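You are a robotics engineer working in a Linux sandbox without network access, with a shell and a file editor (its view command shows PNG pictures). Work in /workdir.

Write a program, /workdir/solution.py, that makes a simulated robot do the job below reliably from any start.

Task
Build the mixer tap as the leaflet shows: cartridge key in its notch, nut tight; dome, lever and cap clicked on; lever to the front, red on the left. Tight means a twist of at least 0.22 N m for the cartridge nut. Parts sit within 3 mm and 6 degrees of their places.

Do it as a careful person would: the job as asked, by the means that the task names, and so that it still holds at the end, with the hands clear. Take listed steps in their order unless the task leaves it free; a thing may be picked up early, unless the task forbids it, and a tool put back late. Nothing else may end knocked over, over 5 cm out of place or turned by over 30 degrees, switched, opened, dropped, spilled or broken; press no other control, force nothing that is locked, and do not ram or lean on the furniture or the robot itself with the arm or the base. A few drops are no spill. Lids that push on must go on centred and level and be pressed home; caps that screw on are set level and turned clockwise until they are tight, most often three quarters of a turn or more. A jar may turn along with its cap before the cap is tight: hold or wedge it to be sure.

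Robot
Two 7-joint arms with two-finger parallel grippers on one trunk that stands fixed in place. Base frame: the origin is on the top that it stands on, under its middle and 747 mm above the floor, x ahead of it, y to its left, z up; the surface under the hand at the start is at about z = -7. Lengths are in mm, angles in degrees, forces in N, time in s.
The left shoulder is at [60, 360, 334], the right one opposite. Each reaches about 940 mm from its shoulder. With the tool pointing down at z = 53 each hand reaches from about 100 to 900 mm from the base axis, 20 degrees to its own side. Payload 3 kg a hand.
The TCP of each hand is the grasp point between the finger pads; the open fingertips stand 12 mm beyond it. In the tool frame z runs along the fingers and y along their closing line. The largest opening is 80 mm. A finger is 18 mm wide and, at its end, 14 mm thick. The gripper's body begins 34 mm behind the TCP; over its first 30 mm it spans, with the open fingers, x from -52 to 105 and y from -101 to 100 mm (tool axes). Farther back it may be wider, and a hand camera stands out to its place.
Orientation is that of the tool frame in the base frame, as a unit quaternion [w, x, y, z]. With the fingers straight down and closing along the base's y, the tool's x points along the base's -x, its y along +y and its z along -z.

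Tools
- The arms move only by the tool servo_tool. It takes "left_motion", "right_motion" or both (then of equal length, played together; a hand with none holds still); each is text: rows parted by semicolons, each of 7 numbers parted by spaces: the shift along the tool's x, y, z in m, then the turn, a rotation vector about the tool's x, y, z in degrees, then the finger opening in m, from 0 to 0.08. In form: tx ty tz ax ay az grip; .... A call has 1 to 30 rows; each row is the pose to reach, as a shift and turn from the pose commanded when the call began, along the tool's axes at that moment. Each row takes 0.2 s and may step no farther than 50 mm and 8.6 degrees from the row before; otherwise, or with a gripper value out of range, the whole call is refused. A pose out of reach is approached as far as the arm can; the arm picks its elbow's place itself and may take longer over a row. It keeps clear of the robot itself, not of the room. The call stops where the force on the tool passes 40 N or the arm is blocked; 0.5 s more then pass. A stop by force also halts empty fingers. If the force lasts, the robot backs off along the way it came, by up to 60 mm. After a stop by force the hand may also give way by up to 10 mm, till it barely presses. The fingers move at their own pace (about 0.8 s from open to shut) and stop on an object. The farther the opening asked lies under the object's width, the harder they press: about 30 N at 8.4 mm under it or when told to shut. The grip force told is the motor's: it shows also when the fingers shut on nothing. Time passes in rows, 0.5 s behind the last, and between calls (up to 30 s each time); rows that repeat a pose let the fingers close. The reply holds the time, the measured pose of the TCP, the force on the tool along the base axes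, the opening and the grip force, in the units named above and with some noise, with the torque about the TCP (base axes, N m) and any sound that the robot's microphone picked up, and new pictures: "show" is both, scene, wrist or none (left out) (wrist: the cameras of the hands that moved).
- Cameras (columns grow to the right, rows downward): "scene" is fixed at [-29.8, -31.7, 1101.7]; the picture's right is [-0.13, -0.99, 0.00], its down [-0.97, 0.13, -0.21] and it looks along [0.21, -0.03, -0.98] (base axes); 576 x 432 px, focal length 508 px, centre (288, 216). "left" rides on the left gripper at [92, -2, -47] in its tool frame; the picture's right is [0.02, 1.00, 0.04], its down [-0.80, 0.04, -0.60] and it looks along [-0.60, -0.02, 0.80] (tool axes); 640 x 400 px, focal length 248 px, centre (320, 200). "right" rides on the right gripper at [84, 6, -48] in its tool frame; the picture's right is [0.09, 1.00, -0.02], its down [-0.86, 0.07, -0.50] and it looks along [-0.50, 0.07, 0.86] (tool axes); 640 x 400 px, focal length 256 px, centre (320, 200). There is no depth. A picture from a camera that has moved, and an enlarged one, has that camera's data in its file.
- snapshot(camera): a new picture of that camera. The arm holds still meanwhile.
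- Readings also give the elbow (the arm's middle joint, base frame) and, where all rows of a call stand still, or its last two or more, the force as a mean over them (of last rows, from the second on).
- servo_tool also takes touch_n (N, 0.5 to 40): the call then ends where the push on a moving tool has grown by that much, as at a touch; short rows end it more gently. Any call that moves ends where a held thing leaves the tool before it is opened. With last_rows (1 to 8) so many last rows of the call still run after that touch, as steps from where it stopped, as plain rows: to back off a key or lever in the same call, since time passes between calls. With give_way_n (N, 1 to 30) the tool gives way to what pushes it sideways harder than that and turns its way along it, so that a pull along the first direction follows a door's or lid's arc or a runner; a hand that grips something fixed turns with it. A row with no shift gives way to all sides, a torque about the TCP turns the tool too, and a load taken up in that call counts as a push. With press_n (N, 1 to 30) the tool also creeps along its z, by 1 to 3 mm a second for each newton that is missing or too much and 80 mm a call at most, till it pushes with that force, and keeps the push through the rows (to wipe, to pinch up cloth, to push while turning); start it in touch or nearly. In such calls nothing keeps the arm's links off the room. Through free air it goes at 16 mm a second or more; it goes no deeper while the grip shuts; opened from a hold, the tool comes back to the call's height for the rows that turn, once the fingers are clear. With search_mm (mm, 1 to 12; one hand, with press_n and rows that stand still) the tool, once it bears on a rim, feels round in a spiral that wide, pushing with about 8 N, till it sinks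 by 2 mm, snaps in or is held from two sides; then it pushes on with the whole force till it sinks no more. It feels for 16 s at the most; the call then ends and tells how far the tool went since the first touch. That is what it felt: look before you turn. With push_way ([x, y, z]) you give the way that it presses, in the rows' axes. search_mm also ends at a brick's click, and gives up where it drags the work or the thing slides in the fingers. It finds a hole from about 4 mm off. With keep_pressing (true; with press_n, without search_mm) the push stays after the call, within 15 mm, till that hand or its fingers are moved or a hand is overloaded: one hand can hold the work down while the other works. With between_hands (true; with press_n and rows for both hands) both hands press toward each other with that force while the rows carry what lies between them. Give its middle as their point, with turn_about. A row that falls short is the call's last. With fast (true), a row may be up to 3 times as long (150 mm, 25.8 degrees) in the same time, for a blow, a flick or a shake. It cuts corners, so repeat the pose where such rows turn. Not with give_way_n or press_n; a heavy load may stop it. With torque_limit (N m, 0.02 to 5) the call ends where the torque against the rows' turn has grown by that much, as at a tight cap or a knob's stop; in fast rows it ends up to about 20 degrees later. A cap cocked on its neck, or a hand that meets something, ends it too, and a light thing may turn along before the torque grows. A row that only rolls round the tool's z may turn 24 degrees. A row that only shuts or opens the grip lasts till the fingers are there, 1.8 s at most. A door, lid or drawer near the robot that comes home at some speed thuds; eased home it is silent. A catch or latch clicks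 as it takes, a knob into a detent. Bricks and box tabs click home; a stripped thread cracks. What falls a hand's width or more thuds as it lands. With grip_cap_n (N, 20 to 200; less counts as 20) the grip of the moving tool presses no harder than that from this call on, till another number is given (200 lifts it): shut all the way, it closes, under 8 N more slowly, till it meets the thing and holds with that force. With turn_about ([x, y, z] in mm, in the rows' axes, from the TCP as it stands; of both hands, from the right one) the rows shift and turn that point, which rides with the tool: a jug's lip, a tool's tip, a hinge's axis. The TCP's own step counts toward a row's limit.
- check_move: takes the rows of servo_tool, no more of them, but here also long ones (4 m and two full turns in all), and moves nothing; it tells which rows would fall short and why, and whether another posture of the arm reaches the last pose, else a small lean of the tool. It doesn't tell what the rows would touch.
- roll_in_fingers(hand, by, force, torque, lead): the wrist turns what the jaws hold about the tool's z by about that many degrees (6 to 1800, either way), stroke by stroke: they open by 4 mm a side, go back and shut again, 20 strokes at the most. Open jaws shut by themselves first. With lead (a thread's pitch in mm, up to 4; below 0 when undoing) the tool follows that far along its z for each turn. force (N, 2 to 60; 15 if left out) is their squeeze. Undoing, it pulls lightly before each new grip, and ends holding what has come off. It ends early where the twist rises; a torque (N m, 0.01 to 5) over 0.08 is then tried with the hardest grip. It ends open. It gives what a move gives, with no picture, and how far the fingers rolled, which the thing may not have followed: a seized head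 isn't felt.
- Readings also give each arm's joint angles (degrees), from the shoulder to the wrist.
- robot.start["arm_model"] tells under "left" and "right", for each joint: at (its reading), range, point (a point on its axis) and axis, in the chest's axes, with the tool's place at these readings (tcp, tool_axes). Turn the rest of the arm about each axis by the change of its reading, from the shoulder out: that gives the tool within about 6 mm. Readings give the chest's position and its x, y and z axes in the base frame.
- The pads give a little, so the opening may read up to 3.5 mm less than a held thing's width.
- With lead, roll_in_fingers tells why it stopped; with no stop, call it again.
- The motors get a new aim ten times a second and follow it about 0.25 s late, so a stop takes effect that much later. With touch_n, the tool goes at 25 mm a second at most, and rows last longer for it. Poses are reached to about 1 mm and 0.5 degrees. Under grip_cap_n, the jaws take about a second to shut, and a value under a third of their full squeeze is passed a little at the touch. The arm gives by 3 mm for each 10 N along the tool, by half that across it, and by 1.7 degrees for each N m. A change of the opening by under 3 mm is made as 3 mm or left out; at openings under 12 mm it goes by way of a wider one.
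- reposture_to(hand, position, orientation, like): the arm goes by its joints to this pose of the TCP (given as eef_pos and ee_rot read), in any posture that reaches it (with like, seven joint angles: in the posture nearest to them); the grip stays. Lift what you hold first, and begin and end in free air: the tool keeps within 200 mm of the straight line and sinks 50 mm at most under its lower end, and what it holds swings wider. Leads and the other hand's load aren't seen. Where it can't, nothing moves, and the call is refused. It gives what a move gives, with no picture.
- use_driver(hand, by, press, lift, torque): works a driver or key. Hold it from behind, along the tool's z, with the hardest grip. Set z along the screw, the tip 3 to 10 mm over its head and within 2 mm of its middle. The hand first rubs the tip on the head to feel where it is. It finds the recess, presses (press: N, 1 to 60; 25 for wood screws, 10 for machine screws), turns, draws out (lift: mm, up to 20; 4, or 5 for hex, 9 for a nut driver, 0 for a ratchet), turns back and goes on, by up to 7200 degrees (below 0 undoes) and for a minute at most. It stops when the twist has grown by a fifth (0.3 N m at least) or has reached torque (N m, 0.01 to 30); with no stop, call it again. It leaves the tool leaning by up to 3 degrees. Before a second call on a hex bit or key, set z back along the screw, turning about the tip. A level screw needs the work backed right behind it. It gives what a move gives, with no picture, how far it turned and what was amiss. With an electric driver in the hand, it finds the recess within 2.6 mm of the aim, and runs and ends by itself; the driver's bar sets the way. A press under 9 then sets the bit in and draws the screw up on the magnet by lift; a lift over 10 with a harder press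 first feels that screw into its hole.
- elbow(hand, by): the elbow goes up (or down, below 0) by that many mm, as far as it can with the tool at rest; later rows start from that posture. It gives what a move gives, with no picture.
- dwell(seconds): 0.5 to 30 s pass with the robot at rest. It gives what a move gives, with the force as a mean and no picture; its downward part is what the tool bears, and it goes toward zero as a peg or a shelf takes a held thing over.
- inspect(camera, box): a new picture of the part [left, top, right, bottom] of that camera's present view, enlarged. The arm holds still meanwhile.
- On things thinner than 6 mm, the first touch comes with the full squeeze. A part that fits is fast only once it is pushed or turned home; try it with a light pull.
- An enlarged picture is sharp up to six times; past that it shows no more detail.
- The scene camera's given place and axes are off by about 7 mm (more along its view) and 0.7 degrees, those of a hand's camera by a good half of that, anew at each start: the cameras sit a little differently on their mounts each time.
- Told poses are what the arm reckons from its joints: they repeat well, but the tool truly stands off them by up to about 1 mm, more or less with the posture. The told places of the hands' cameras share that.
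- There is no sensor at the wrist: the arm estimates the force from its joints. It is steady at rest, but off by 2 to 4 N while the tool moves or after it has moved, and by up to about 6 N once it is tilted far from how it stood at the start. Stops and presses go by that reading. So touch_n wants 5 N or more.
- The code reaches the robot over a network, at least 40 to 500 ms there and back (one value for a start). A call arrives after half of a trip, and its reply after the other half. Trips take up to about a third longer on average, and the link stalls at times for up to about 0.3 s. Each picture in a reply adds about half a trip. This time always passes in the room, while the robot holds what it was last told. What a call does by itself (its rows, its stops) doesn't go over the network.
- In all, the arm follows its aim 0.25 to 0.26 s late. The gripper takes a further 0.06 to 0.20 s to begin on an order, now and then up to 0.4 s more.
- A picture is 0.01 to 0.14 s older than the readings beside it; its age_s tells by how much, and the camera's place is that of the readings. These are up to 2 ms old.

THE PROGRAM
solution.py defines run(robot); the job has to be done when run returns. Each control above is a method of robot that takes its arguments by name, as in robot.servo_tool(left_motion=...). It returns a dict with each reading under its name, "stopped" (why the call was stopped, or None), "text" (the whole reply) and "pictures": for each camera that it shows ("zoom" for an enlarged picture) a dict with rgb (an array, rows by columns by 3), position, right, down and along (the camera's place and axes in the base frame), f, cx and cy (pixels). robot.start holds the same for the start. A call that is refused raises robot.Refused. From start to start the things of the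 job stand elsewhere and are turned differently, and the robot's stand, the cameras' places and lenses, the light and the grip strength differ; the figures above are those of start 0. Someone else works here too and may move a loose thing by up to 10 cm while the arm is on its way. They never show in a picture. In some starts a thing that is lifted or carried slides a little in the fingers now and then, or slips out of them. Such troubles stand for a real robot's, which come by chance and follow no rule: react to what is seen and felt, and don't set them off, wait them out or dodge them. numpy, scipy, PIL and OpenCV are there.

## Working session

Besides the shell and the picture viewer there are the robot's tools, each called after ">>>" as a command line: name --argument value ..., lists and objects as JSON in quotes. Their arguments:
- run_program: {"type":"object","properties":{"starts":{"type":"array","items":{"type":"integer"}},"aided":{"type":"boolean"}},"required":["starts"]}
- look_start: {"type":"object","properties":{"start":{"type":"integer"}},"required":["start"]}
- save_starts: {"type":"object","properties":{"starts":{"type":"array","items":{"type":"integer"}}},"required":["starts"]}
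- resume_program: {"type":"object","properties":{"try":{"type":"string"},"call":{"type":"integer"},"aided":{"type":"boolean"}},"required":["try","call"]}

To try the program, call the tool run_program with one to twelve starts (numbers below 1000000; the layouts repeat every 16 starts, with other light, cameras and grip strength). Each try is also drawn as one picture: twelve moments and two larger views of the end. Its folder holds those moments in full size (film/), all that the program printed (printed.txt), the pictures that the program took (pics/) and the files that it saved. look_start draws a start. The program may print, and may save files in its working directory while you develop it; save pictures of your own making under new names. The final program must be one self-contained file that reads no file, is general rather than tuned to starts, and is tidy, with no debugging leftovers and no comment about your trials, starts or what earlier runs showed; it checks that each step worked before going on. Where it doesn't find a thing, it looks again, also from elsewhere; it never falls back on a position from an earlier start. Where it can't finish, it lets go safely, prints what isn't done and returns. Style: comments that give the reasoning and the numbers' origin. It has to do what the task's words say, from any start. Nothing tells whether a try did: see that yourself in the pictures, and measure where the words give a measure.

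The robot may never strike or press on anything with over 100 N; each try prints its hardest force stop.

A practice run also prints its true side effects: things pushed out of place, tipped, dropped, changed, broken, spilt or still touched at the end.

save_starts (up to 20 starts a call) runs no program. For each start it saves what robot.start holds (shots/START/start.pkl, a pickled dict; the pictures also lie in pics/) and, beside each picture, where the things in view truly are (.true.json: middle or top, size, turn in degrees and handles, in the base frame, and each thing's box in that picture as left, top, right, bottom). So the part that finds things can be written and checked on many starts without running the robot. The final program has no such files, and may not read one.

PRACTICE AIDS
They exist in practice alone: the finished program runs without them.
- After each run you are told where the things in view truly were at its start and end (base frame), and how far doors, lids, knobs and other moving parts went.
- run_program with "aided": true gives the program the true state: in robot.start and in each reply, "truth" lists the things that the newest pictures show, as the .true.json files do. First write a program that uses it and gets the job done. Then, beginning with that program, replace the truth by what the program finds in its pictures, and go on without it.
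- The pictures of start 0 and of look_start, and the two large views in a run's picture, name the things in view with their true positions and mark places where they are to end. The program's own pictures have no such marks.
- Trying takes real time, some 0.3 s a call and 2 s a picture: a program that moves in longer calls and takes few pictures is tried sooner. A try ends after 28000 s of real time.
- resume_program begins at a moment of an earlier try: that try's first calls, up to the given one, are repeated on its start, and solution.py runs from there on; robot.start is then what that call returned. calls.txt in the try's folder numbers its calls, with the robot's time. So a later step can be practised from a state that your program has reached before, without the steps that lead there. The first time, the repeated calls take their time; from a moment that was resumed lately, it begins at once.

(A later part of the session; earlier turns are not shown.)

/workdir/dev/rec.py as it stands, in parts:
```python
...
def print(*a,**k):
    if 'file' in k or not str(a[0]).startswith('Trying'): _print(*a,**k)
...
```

>>> run_program --starts '[226,227,228,229,230,231,232,233,234,235,236,237]'

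```text
start 226: the program ran to its end; ended at 899 s after 643 calls; force stops 0; side effects: none; picture: runs/073_start226/film.png
truly, at the start (base frame, mm): glide ring middle [144.0, 197.0, 12.0], turned 117.0 degrees; swivel spout middle [380.0, 102.0, 14.0], turned 28.0 degrees; glide ring middle [168.0, 128.0, 12.0], turned 119.0 degrees; mixer cartridge middle [198.0, -442.0, 22.0], turned 63.0 degrees; heat stop ring middle [190.0, 58.0, 13.0], turned 44.0 degrees; cartridge nut middle [269.0, -197.0, 0.0], turned -160.0 degrees; dome cover middle [443.0, -161.0, 5.0], turned 159.0 degrees; mixer lever middle [387.0, -352.0, 8.0], turned 52.0 degrees; leaflet middle [624.0, 17.0, 124.0], turned -83.0 degrees; tap grease carton middle [661.0, 508.0, 11.0], turned -129.0 degrees; tap parts board middle [213.0, 141.0, 7.0], turned -71.0 degrees
truly, at the end (base frame, mm): glide ring middle [334.0, -50.0, 71.0], turned 59.0 degrees; swivel spout middle [283.0, -52.0, 61.0], turned -87.0 degrees; glide ring middle [335.0, -50.0, 30.0], turned 95.0 degrees; mixer cartridge middle [336.0, -49.0, 85.0], turned -87.0 degrees; heat stop ring middle [335.0, -50.0, 95.0], turned 63.0 degrees; cartridge nut middle [335.0, -50.0, 82.0], turned -105.0 degrees; dome cover middle [335.0, -50.0, 87.0], turned 149.0 degrees; mixer lever middle [303.0, -51.0, 118.0], turned -86.0 degrees; red and blue index cap middle [335.0, -49.0, 129.0], turned -87.0 degrees
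The tap is built.

start 227: the program ran to its end; ended at 967 s after 543 calls; force stops 0; side effects: none; picture: runs/073_start227/film.png
truly, at the start (base frame, mm): glide ring middle [110.0, 145.0, 18.0], turned -100.0 degrees; swivel spout middle [100.0, -92.0, 21.0], turned 95.0 degrees; glide ring middle [120.0, 79.0, 18.0], turned 116.0 degrees; mixer cartridge middle [460.0, -168.0, 30.0], turned -54.0 degrees; heat stop ring middle [129.0, 15.0, 19.0], turned -119.0 degrees; cartridge nut middle [443.0, -284.0, 7.0], turned 60.0 degrees; dome cover middle [108.0, -209.0, 12.0], turned -155.0 degrees; mixer lever middle [299.0, -371.0, 15.0], turned -78.0 degrees; red and blue index cap middle [386.0, -356.0, 5.0], turned -128.0 degrees; leaflet middle [608.0, -85.0, 131.0], turned -81.0 degrees; pipe clips carton middle [677.0, -570.0, 35.0], turned -108.0 degrees
truly, at the end (base frame, mm): glide ring middle [336.0, -150.0, 39.0], turned -152.0 degrees; swivel spout middle [283.0, -158.0, 71.0], turned -82.0 degrees; glide ring middle [335.0, -150.0, 80.0], turned 69.0 degrees; mixer cartridge middle [337.0, -150.0, 95.0], turned -81.0 degrees; heat stop ring middle [336.0, -150.0, 106.0], turned -109.0 degrees; cartridge nut middle [336.0, -150.0, 93.0], turned -148.0 degrees; dome cover middle [336.0, -150.0, 98.0], turned -137.0 degrees; mixer lever middle [303.0, -154.0, 130.0], turned -83.0 degrees; red and blue index cap middle [336.0, -150.0, 141.0], turned -82.0 degrees
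The tap is built.

start 228: the program ran to its end; ended at 871 s after 657 calls; force stops 0; side effects: none; picture: runs/073_start228/film.png
truly, at the start (base frame, mm): glide ring middle [254.0, 324.0, 19.0], turned 95.0 degrees; swivel spout middle [189.0, 147.0, 22.0], turned 10.0 degrees; glide ring middle [264.0, 256.0, 19.0], turned 96.0 degrees; mixer cartridge middle [208.0, -196.0, 30.0], turned 70.0 degrees; heat stop ring middle [275.0, 192.0, 20.0], turned 99.0 degrees; cartridge nut middle [273.0, -11.0, 8.0], turned -143.0 degrees; dome cover middle [382.0, -224.0, 13.0], turned -60.0 degrees; mixer lever middle [323.0, -89.0, 16.0], turned -7.0 degrees; red and blue index cap middle [250.0, 54.0, 6.0], turned -109.0 degrees; leaflet middle [636.0, 32.0, 132.0], turned -68.0 degrees; tap grease carton middle [571.0, 615.0, 20.0], turned -129.0 degrees; tap parts board middle [312.0, 265.0, 15.0], turned -81.0 degrees
truly, at the end (base frame, mm): glide ring middle [361.0, 56.0, 78.0], turned 58.0 degrees; swivel spout middle [311.0, 48.0, 69.0], turned -81.0 degrees; glide ring middle [361.0, 56.0, 38.0], turned 75.0 degrees; mixer cartridge middle [363.0, 56.0, 92.0], turned -81.0 degrees; heat stop ring middle [361.0, 56.0, 102.0], turned 79.0 degrees; cartridge nut middle [361.0, 56.0, 90.0], turned -1.0 degrees; dome cover middle [361.0, 56.0, 95.0], turned -23.0 degrees; mixer lever middle [330.0, 51.0, 125.0], turned -81.0 degrees; red and blue index cap middle [361.0, 56.0, 136.0], turned -80.0 degrees
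The tap is built.

start 229: the program ran to its end; ended at 1923 s after 1551 calls; force stops 0; side effects: none; picture: runs/073_start229/film.png
truly, at the start (base frame, mm): glide ring middle [249.0, 262.0, 13.0], turned 73.0 degrees; swivel spout middle [369.0, 203.0, 21.0], turned 127.0 degrees; glide ring middle [242.0, 192.0, 13.0], turned 82.0 degrees; mixer cartridge middle [524.0, -239.0, 25.0], turned 79.0 degrees; heat stop ring middle [237.0, 117.0, 14.0], turned 86.0 degrees; cartridge nut middle [216.0, -193.0, 2.0], turned 78.0 degrees; dome cover middle [257.0, -375.0, 7.0], turned 96.0 degrees; mixer lever middle [441.0, -6.0, 10.0], turned -81.0 degrees; red and blue index cap middle [482.0, -129.0, -1.0], turned 64.0 degrees; leaflet middle [617.0, 25.0, 126.0], turned -83.0 degrees; tap parts board middle [284.0, 186.0, 9.0], turned -94.0 degrees; tap grease carton middle [595.0, 450.0, 13.0], turned -90.0 degrees
truly, at the end (base frame, mm): glide ring middle [366.0, -102.0, 75.0], turned 38.0 degrees; swivel spout middle [314.0, -111.0, 65.0], turned -81.0 degrees; glide ring middle [367.0, -103.0, 33.0], turned 25.0 degrees; mixer cartridge middle [368.0, -102.0, 89.0], turned -81.0 degrees; heat stop ring middle [367.0, -102.0, 100.0], turned 49.0 degrees; cartridge nut middle [366.0, -103.0, 87.0], turned -150.0 degrees; dome cover middle [366.0, -103.0, 92.0], turned 30.0 degrees; mixer lever middle [334.0, -107.0, 124.0], turned -81.0 degrees; red and blue index cap middle [367.0, -102.0, 135.0], turned -81.0 degrees
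Trying again: the right hand was held up (stopped in row 5 (right hand): the held thing left the tool)
Trying again: the left hand was held up (out of reach)
Trying again: the dome slipped
Trying again: the dome is not where it was seen
Trying again: the dome is not where it was seen
Trying again: the dome is not where it was seen
Trying again: the dome is not where it was seen
Trying again: the dome is not where it was seen
Trying again: the dome is not where it was seen
Trying again: the dome is not where it was seen
Trying again: the dome is not between the fingers
Trying again: the dome is not where it was seen
Trying again: the dome is not where it was seen
The tap is built.

start 230: the program ran to its end; ended at 1049 s after 630 calls; force stops 0; side effects: none; picture: runs/073_start230/film.png
truly, at the start (base frame, mm): glide ring middle [348.0, 361.0, 20.0], turned 101.0 degrees; swivel spout middle [239.0, 124.0, 20.0], turned 86.0 degrees; glide ring middle [351.0, 294.0, 20.0], turned 92.0 degrees; mixer cartridge middle [197.0, 40.0, 28.0], turned -177.0 degrees; heat stop ring middle [352.0, 228.0, 21.0], turned 40.0 degrees; cartridge nut middle [236.0, 4.0, 6.0], turned -56.0 degrees; dome cover middle [146.0, -37.0, 11.0], turned 85.0 degrees; mixer lever middle [285.0, -236.0, 14.0], turned 18.0 degrees; red and blue index cap middle [268.0, -334.0, 4.0], turned -133.0 degrees; leaflet middle [549.0, -107.0, 130.0], turned -101.0 degrees; tap parts board middle [393.0, 295.0, 15.0], turned -89.0 degrees; tap grease carton middle [735.0, 533.0, 19.0], turned -158.0 degrees
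truly, at the end (base frame, mm): glide ring middle [336.0, 16.0, 77.0], turned 79.0 degrees; swivel spout middle [286.0, 21.0, 67.0], turned -96.0 degrees; glide ring middle [337.0, 16.0, 36.0], turned 88.0 degrees; mixer cartridge middle [338.0, 16.0, 91.0], turned -96.0 degrees; heat stop ring middle [336.0, 16.0, 100.0], turned 37.0 degrees; cartridge nut middle [336.0, 16.0, 88.0], turned 132.0 degrees; dome cover middle [336.0, 16.0, 93.0], turned 65.0 degrees; mixer lever middle [305.0, 19.0, 124.0], turned -95.0 degrees; red and blue index cap middle [336.0, 16.0, 135.0], turned -96.0 degrees
The tap is built.

start 231: the program ran to its end; ended at 789 s after 630 calls; force stops 0; side effects: none; picture: runs/073_start231/film.png
truly, at the start (base frame, mm): glide ring middle [257.0, 355.0, 16.0], turned -76.0 degrees; swivel spout middle [442.0, 228.0, 18.0], turned -23.0 degrees; glide ring middle [273.0, 284.0, 16.0], turned -84.0 degrees; mixer cartridge middle [116.0, 13.0, 26.0], turned -77.0 degrees; heat stop ring middle [292.0, 216.0, 17.0], turned -76.0 degrees; cartridge nut middle [428.0, -11.0, 3.0], turned 63.0 degrees; dome cover middle [370.0, -434.0, 8.0], turned -116.0 degrees; mixer lever middle [187.0, -68.0, 11.0], turned 165.0 degrees; red and blue index cap middle [222.0, -253.0, 1.0], turned -120.0 degrees; leaflet middle [622.0, -27.0, 127.0], turned -89.0 degrees; tap parts board middle [320.0, 297.0, 11.0], turned -76.0 degrees; pipe clips carton middle [702.0, -518.0, 29.0], turned -88.0 degrees
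truly, at the end (base frame, mm): glide ring middle [339.0, 26.0, 76.0], turned -92.0 degrees; swivel spout middle [285.0, 26.0, 67.0], turned -90.0 degrees; glide ring middle [339.0, 26.0, 35.0], turned -99.0 degrees; mixer cartridge middle [340.0, 27.0, 91.0], turned -90.0 degrees; heat stop ring middle [339.0, 26.0, 101.0], turned -92.0 degrees; cartridge nut middle [339.0, 26.0, 89.0], turned -116.0 degrees; dome cover middle [339.0, 26.0, 94.0], turned -49.0 degrees; mixer lever middle [306.0, 27.0, 126.0], turned -90.0 degrees; red and blue index cap middle [339.0, 27.0, 137.0], turned -90.0 degrees
The tap is built.

start 232: the program ran to its end; ended at 901 s after 550 calls; force stops 0; side effects: none; picture: runs/073_start232/film.png
truly, at the start (base frame, mm): glide ring middle [277.0, 305.0, 11.0], turned -110.0 degrees; swivel spout middle [415.0, 115.0, 13.0], turned 163.0 degrees; glide ring middle [265.0, 234.0, 11.0], turned 87.0 degrees; mixer cartridge middle [351.0, -321.0, 21.0], turned 169.0 degrees; heat stop ring middle [253.0, 166.0, 12.0], turned -78.0 degrees; cartridge nut middle [309.0, -192.0, -1.0], turned 68.0 degrees; dome cover middle [164.0, -44.0, 4.0], turned -72.0 degrees; mixer lever middle [174.0, 41.0, 6.0], turned -83.0 degrees; red and blue index cap middle [365.0, -264.0, -4.0], turned -53.0 degrees; leaflet middle [602.0, 80.0, 123.0], turned -79.0 degrees; tap grease carton middle [623.0, 437.0, 11.0], turned -86.0 degrees; pipe clips carton middle [662.0, -443.0, 25.0], turned -107.0 degrees
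truly, at the end (base frame, mm): glide ring middle [330.0, -40.0, 70.0], turned -134.0 degrees; swivel spout middle [279.0, -46.0, 61.0], turned -84.0 degrees; glide ring middle [330.0, -40.0, 30.0], turned 67.0 degrees; heat stop ring middle [331.0, -39.0, 95.0], turned -101.0 degrees; cartridge nut middle [330.0, -40.0, 82.0], turned 146.0 degrees; dome cover middle [330.0, -40.0, 87.0], turned -46.0 degrees; mixer lever middle [299.0, -43.0, 118.0], turned -84.0 degrees; red and blue index cap middle [331.0, -40.0, 130.0], turned -84.0 degrees
Trying again: the dome is not where it was seen
The tap is built.

start 233: the program ran to its end; ended at 1169 s after 708 calls; force stops 1, the hardest at 40 N; side effects: none; picture: runs/073_start233/film.png
truly, at the start (base frame, mm): glide ring middle [311.0, 337.0, 17.0], turned -74.0 degrees; swivel spout middle [405.0, 185.0, 24.0], turned -34.0 degrees; glide ring middle [311.0, 271.0, 17.0], turned -110.0 degrees; mixer cartridge middle [235.0, 119.0, 28.0], turned 119.0 degrees; heat stop ring middle [311.0, 208.0, 18.0], turned -77.0 degrees; cartridge nut middle [339.0, -212.0, 5.0], turned 29.0 degrees; dome cover middle [150.0, 51.0, 10.0], turned 44.0 degrees; mixer lever middle [256.0, -197.0, 13.0], turned -167.0 degrees; red and blue index cap middle [157.0, -239.0, 3.0], turned 32.0 degrees; leaflet middle [602.0, -3.0, 129.0], turned -97.0 degrees; tap grease carton middle [697.0, 441.0, 15.0], turned -161.0 degrees; tap parts board middle [355.0, 271.0, 12.0], turned -90.0 degrees
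truly, at the end (base frame, mm): glide ring middle [323.0, 22.0, 77.0], turned -98.0 degrees; swivel spout middle [271.0, 29.0, 68.0], turned -97.0 degrees; glide ring middle [323.0, 22.0, 36.0], turned -117.0 degrees; dome cover middle [323.0, 22.0, 94.0], turned 19.0 degrees; mixer lever middle [291.0, 27.0, 125.0], turned -98.0 degrees; red and blue index cap middle [323.0, 22.0, 137.0], turned -97.0 degrees
Trying again: the left hand was held up (stopped in row 5 (left hand): the held thing left the tool)
The tap is built.

start 234: the program ran to its end; ended at 1391 s after 866 calls; force stops 0; side effects: none; picture: runs/073_start234/film.png
truly, at the start (base frame, mm): glide ring middle [331.0, 437.0, 18.0], turned 73.0 degrees; swivel spout middle [77.0, 145.0, 19.0], turned 45.0 degrees; glide ring middle [308.0, 371.0, 18.0], turned -115.0 degrees; mixer cartridge middle [197.0, 166.0, 28.0], turned -101.0 degrees; heat stop ring middle [285.0, 307.0, 19.0], turned -110.0 degrees; cartridge nut middle [50.0, -201.0, 5.0], turned 20.0 degrees; dome cover middle [283.0, -70.0, 10.0], turned -133.0 degrees; mixer lever middle [209.0, 38.0, 13.0], turned -5.0 degrees; red and blue index cap middle [111.0, -52.0, 3.0], turned -18.0 degrees; leaflet middle [552.0, 122.0, 129.0], turned -112.0 degrees; tap parts board middle [348.0, 357.0, 13.0], turned -110.0 degrees
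truly, at the end (base frame, mm): glide ring middle [296.0, 102.0, 79.0], turned 14.0 degrees; swivel spout middle [243.0, 116.0, 70.0], turned -105.0 degrees; glide ring middle [296.0, 102.0, 37.0], turned -130.0 degrees; mixer cartridge middle [297.0, 101.0, 94.0], turned -105.0 degrees; heat stop ring middle [296.0, 102.0, 105.0], turned -125.0 degrees; cartridge nut middle [295.0, 102.0, 92.0], turned 145.0 degrees; dome cover middle [295.0, 102.0, 97.0], turned -116.0 degrees; mixer lever middle [264.0, 110.0, 129.0], turned -105.0 degrees; red and blue index cap middle [296.0, 102.0, 141.0], turned -106.0 degrees; envelopes carton middle [364.0, -961.0, 52.0], turned -100.0 degrees
Trying again: the spout does not sit well in the fingers
Trying again: the spout is not where it was seen
The tap is built.

start 235: the program ran to its end; ended at 1618 s after 1030 calls; force stops 0; side effects: none; picture: runs/073_start235/film.png
truly, at the start (base frame, mm): glide ring middle [284.0, 422.0, 15.0], turned -95.0 degrees; swivel spout middle [382.0, 299.0, 25.0], turned 163.0 degrees; glide ring middle [274.0, 352.0, 15.0], turned 83.0 degrees; mixer cartridge middle [264.0, -110.0, 25.0], turned 28.0 degrees; heat stop ring middle [266.0, 283.0, 16.0], turned -97.0 degrees; cartridge nut middle [20.0, -99.0, 3.0], turned 50.0 degrees; dome cover middle [428.0, 69.0, 7.0], turned -72.0 degrees; mixer lever middle [196.0, -216.0, 10.0], turned -43.0 degrees; red and blue index cap middle [212.0, 150.0, 0.0], turned -177.0 degrees; leaflet middle [583.0, 60.0, 126.0], turned -101.0 degrees; tap parts board middle [319.0, 346.0, 10.0], turned -97.0 degrees
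truly, at the end (base frame, mm): swivel spout middle [255.0, 73.0, 66.0], turned -101.0 degrees; mixer cartridge middle [308.0, 62.0, 90.0], turned -101.0 degrees; heat stop ring middle [307.0, 62.0, 100.0], turned -105.0 degrees; dome cover middle [307.0, 62.0, 93.0], turned -56.0 degrees; mixer lever middle [275.0, 69.0, 124.0], turned -102.0 degrees; red and blue index cap middle [307.0, 62.0, 136.0], turned -101.0 degrees
Trying again: the left hand was held up (stopped in row 5 (left hand): the held thing left the tool)
Trying again: the lever does not sit well in the fingers
Trying again: the lever is not where it was seen
Trying again: the lever does not sit well in the fingers
Trying again: the lever does not sit well in the fingers
Trying again: no hand gets at the lever
The tap is built.

start 236: the program ran to its end; ended at 1050 s after 582 calls; force stops 0; side effects: none; picture: runs/073_start236/film.png
truly, at the start (base frame, mm): glide ring middle [115.0, 211.0, 16.0], turned -103.0 degrees; swivel spout middle [418.0, 136.0, 17.0], turned 33.0 degrees; glide ring middle [109.0, 140.0, 16.0], turned -85.0 degrees; mixer cartridge middle [286.0, -213.0, 25.0], turned -70.0 degrees; heat stop ring middle [100.0, 72.0, 17.0], turned -95.0 degrees; cartridge nut middle [442.0, -260.0, 4.0], turned -63.0 degrees; dome cover middle [132.0, -229.0, 8.0], turned -61.0 degrees; mixer lever middle [190.0, -55.0, 11.0], turned 84.0 degrees; red and blue index cap middle [263.0, -173.0, 1.0], turned 65.0 degrees; leaflet middle [610.0, 63.0, 128.0], turned -86.0 degrees; tap grease carton middle [592.0, 553.0, 15.0], turned -72.0 degrees; pipe clips carton middle [683.0, -500.0, 28.0], turned -29.0 degrees
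truly, at the end (base frame, mm): glide ring middle [322.0, 21.0, 73.0], turned -136.0 degrees; swivel spout middle [272.0, 17.0, 64.0], turned -85.0 degrees; glide ring middle [322.0, 22.0, 33.0], turned -111.0 degrees; mixer cartridge middle [324.0, 22.0, 87.0], turned -85.0 degrees; heat stop ring middle [322.0, 21.0, 97.0], turned -122.0 degrees; cartridge nut middle [322.0, 22.0, 84.0], turned -1.0 degrees; dome cover middle [322.0, 22.0, 89.0], turned -76.0 degrees; mixer lever middle [292.0, 18.0, 120.0], turned -84.0 degrees; red and blue index cap middle [322.0, 22.0, 130.0], turned -85.0 degrees
The tap is built.

start 237: the program ran to its end; ended at 1112 s after 864 calls; force stops 0; side effects: none; picture: runs/073_start237/film.png
truly, at the start (base frame, mm): glide ring middle [247.0, 386.0, 14.0], turned 84.0 degrees; swivel spout middle [339.0, 334.0, 31.0], turned 178.0 degrees; glide ring middle [258.0, 313.0, 14.0], turned 103.0 degrees; mixer cartridge middle [352.0, -22.0, 24.0], turned 125.0 degrees; heat stop ring middle [268.0, 242.0, 15.0], turned -178.0 degrees; cartridge nut middle [243.0, 80.0, 2.0], turned -33.0 degrees; dome cover middle [269.0, -45.0, 7.0], turned 103.0 degrees; mixer lever middle [341.0, -252.0, 9.0], turned -129.0 degrees; leaflet middle [533.0, 120.0, 126.0], turned -100.0 degrees; tap parts board middle [302.0, 320.0, 9.0], turned -82.0 degrees
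truly, at the end (base frame, mm): glide ring middle [323.0, 95.0, 73.0], turned 52.0 degrees; swivel spout middle [271.0, 96.0, 64.0], turned -92.0 degrees; glide ring middle [323.0, 96.0, 32.0], turned 85.0 degrees; mixer cartridge middle [325.0, 96.0, 87.0], turned -92.0 degrees; heat stop ring middle [323.0, 95.0, 97.0], turned 166.0 degrees; cartridge nut middle [323.0, 95.0, 85.0], turned -163.0 degrees; dome cover middle [323.0, 95.0, 90.0], turned 100.0 degrees; mixer lever middle [292.0, 96.0, 121.0], turned -91.0 degrees; red and blue index cap middle [323.0, 96.0, 132.0], turned -91.0 degrees
Trying again: the upper glide ring slipped
Trying again: the right hand was held up (stopped in row 5 (right hand): the held thing left the tool)
The tap is built.
```

```bash
cd /workdir && cmp solution.py runs/073_start237/solution.py && echo same && python3 - <<'EOF'
import glob,os
from PIL import Image, ImageDraw
tiles=[]
for r in ('073_start233','073_start235'):
    fs=sorted(glob.glob(f'runs/{r}/pics/*.png')+glob.glob(f'runs/{r}/pics/*.jpg'))
    keep=[];skip=0
    for f in fs:
        if 'zoom' not in f: skip=4; continue
        if skip: skip-=1; continue
        keep.append(f)
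    keep=keep[8:]
    print(r,len(fs),len(keep),[os.path.basename(f) for f in fs[:4]])
    keep=keep[:40]
    for f in keep:
        im=Image.open(f).convert('RGB').resize((176,110)); ImageDraw.Draw(im).text((2,2),r[-3:]+' '+os.path.basename(f)[:4],fill=(255,255,0)); tiles.append(im)
    while len(tiles)%8: tiles.append(Image.new('RGB',(176,110)))
m=Image.new('RGB',(176*8,110*max(1,len(tiles)//8)))
for i,t in enumerate(tiles): m.paste(t,(i%8*176,i//8*110))
m.save('dev/m.png')
EOF
```

```text
same
073_start233 73 38 ['000_left.png', '000_right.png', '000_scene.png', '022_zoom.png']
073_start235 132 47 ['000_left.png', '000_right.png', '000_scene.png', '023_zoom.png']
```

View /workdir/dev/m.png

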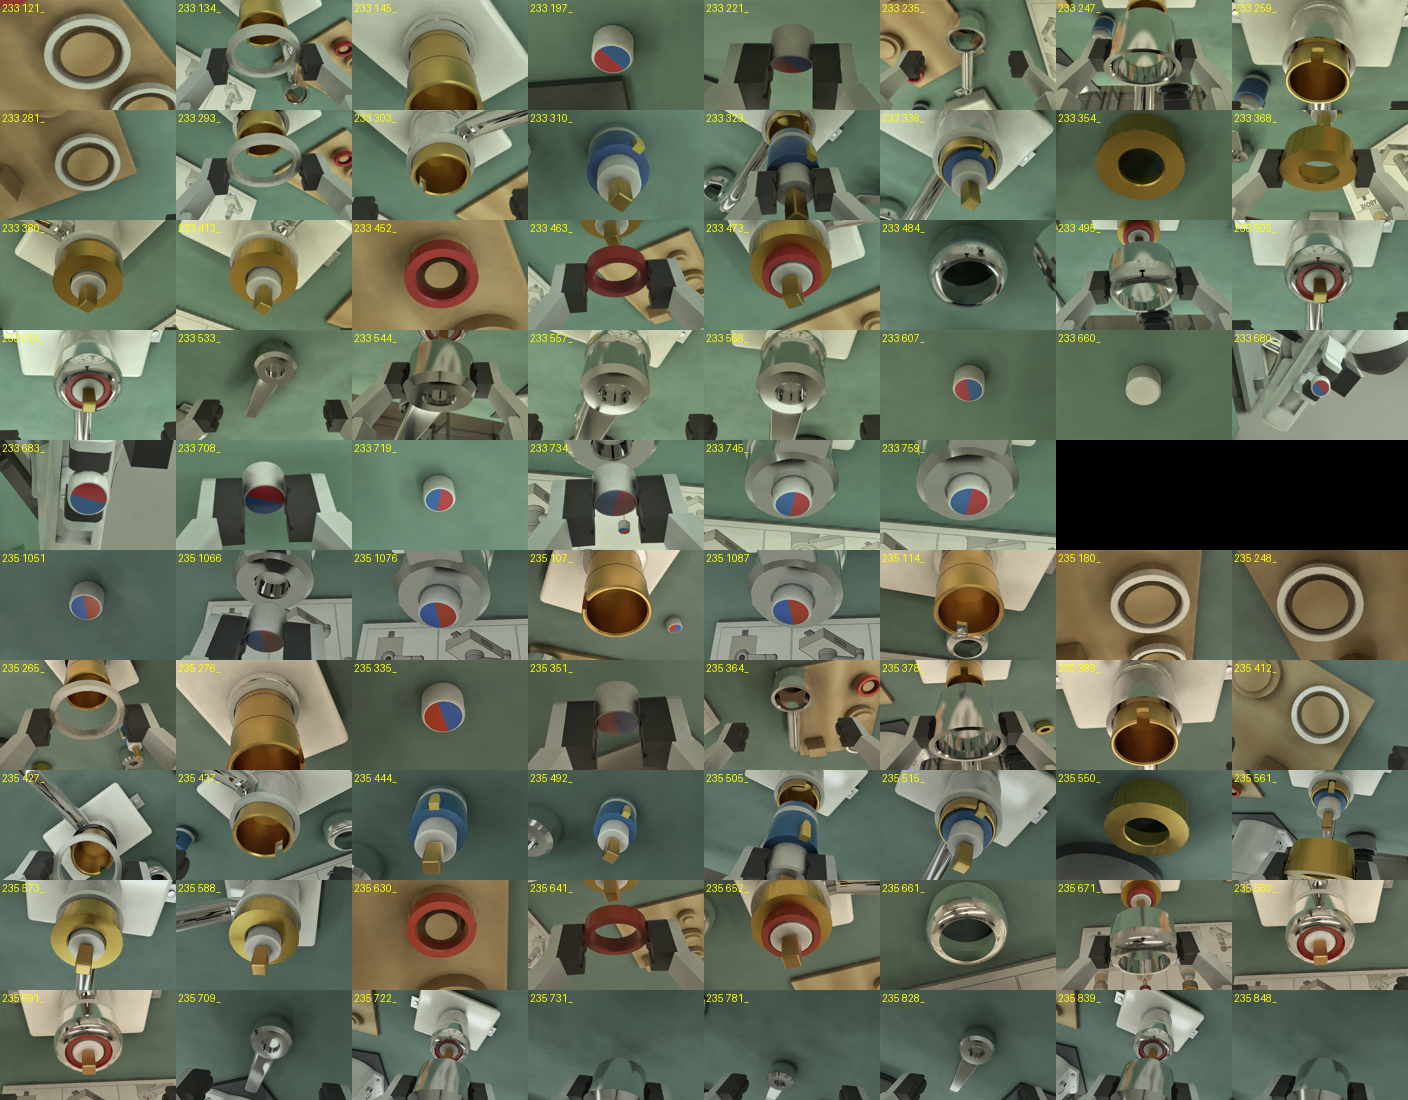

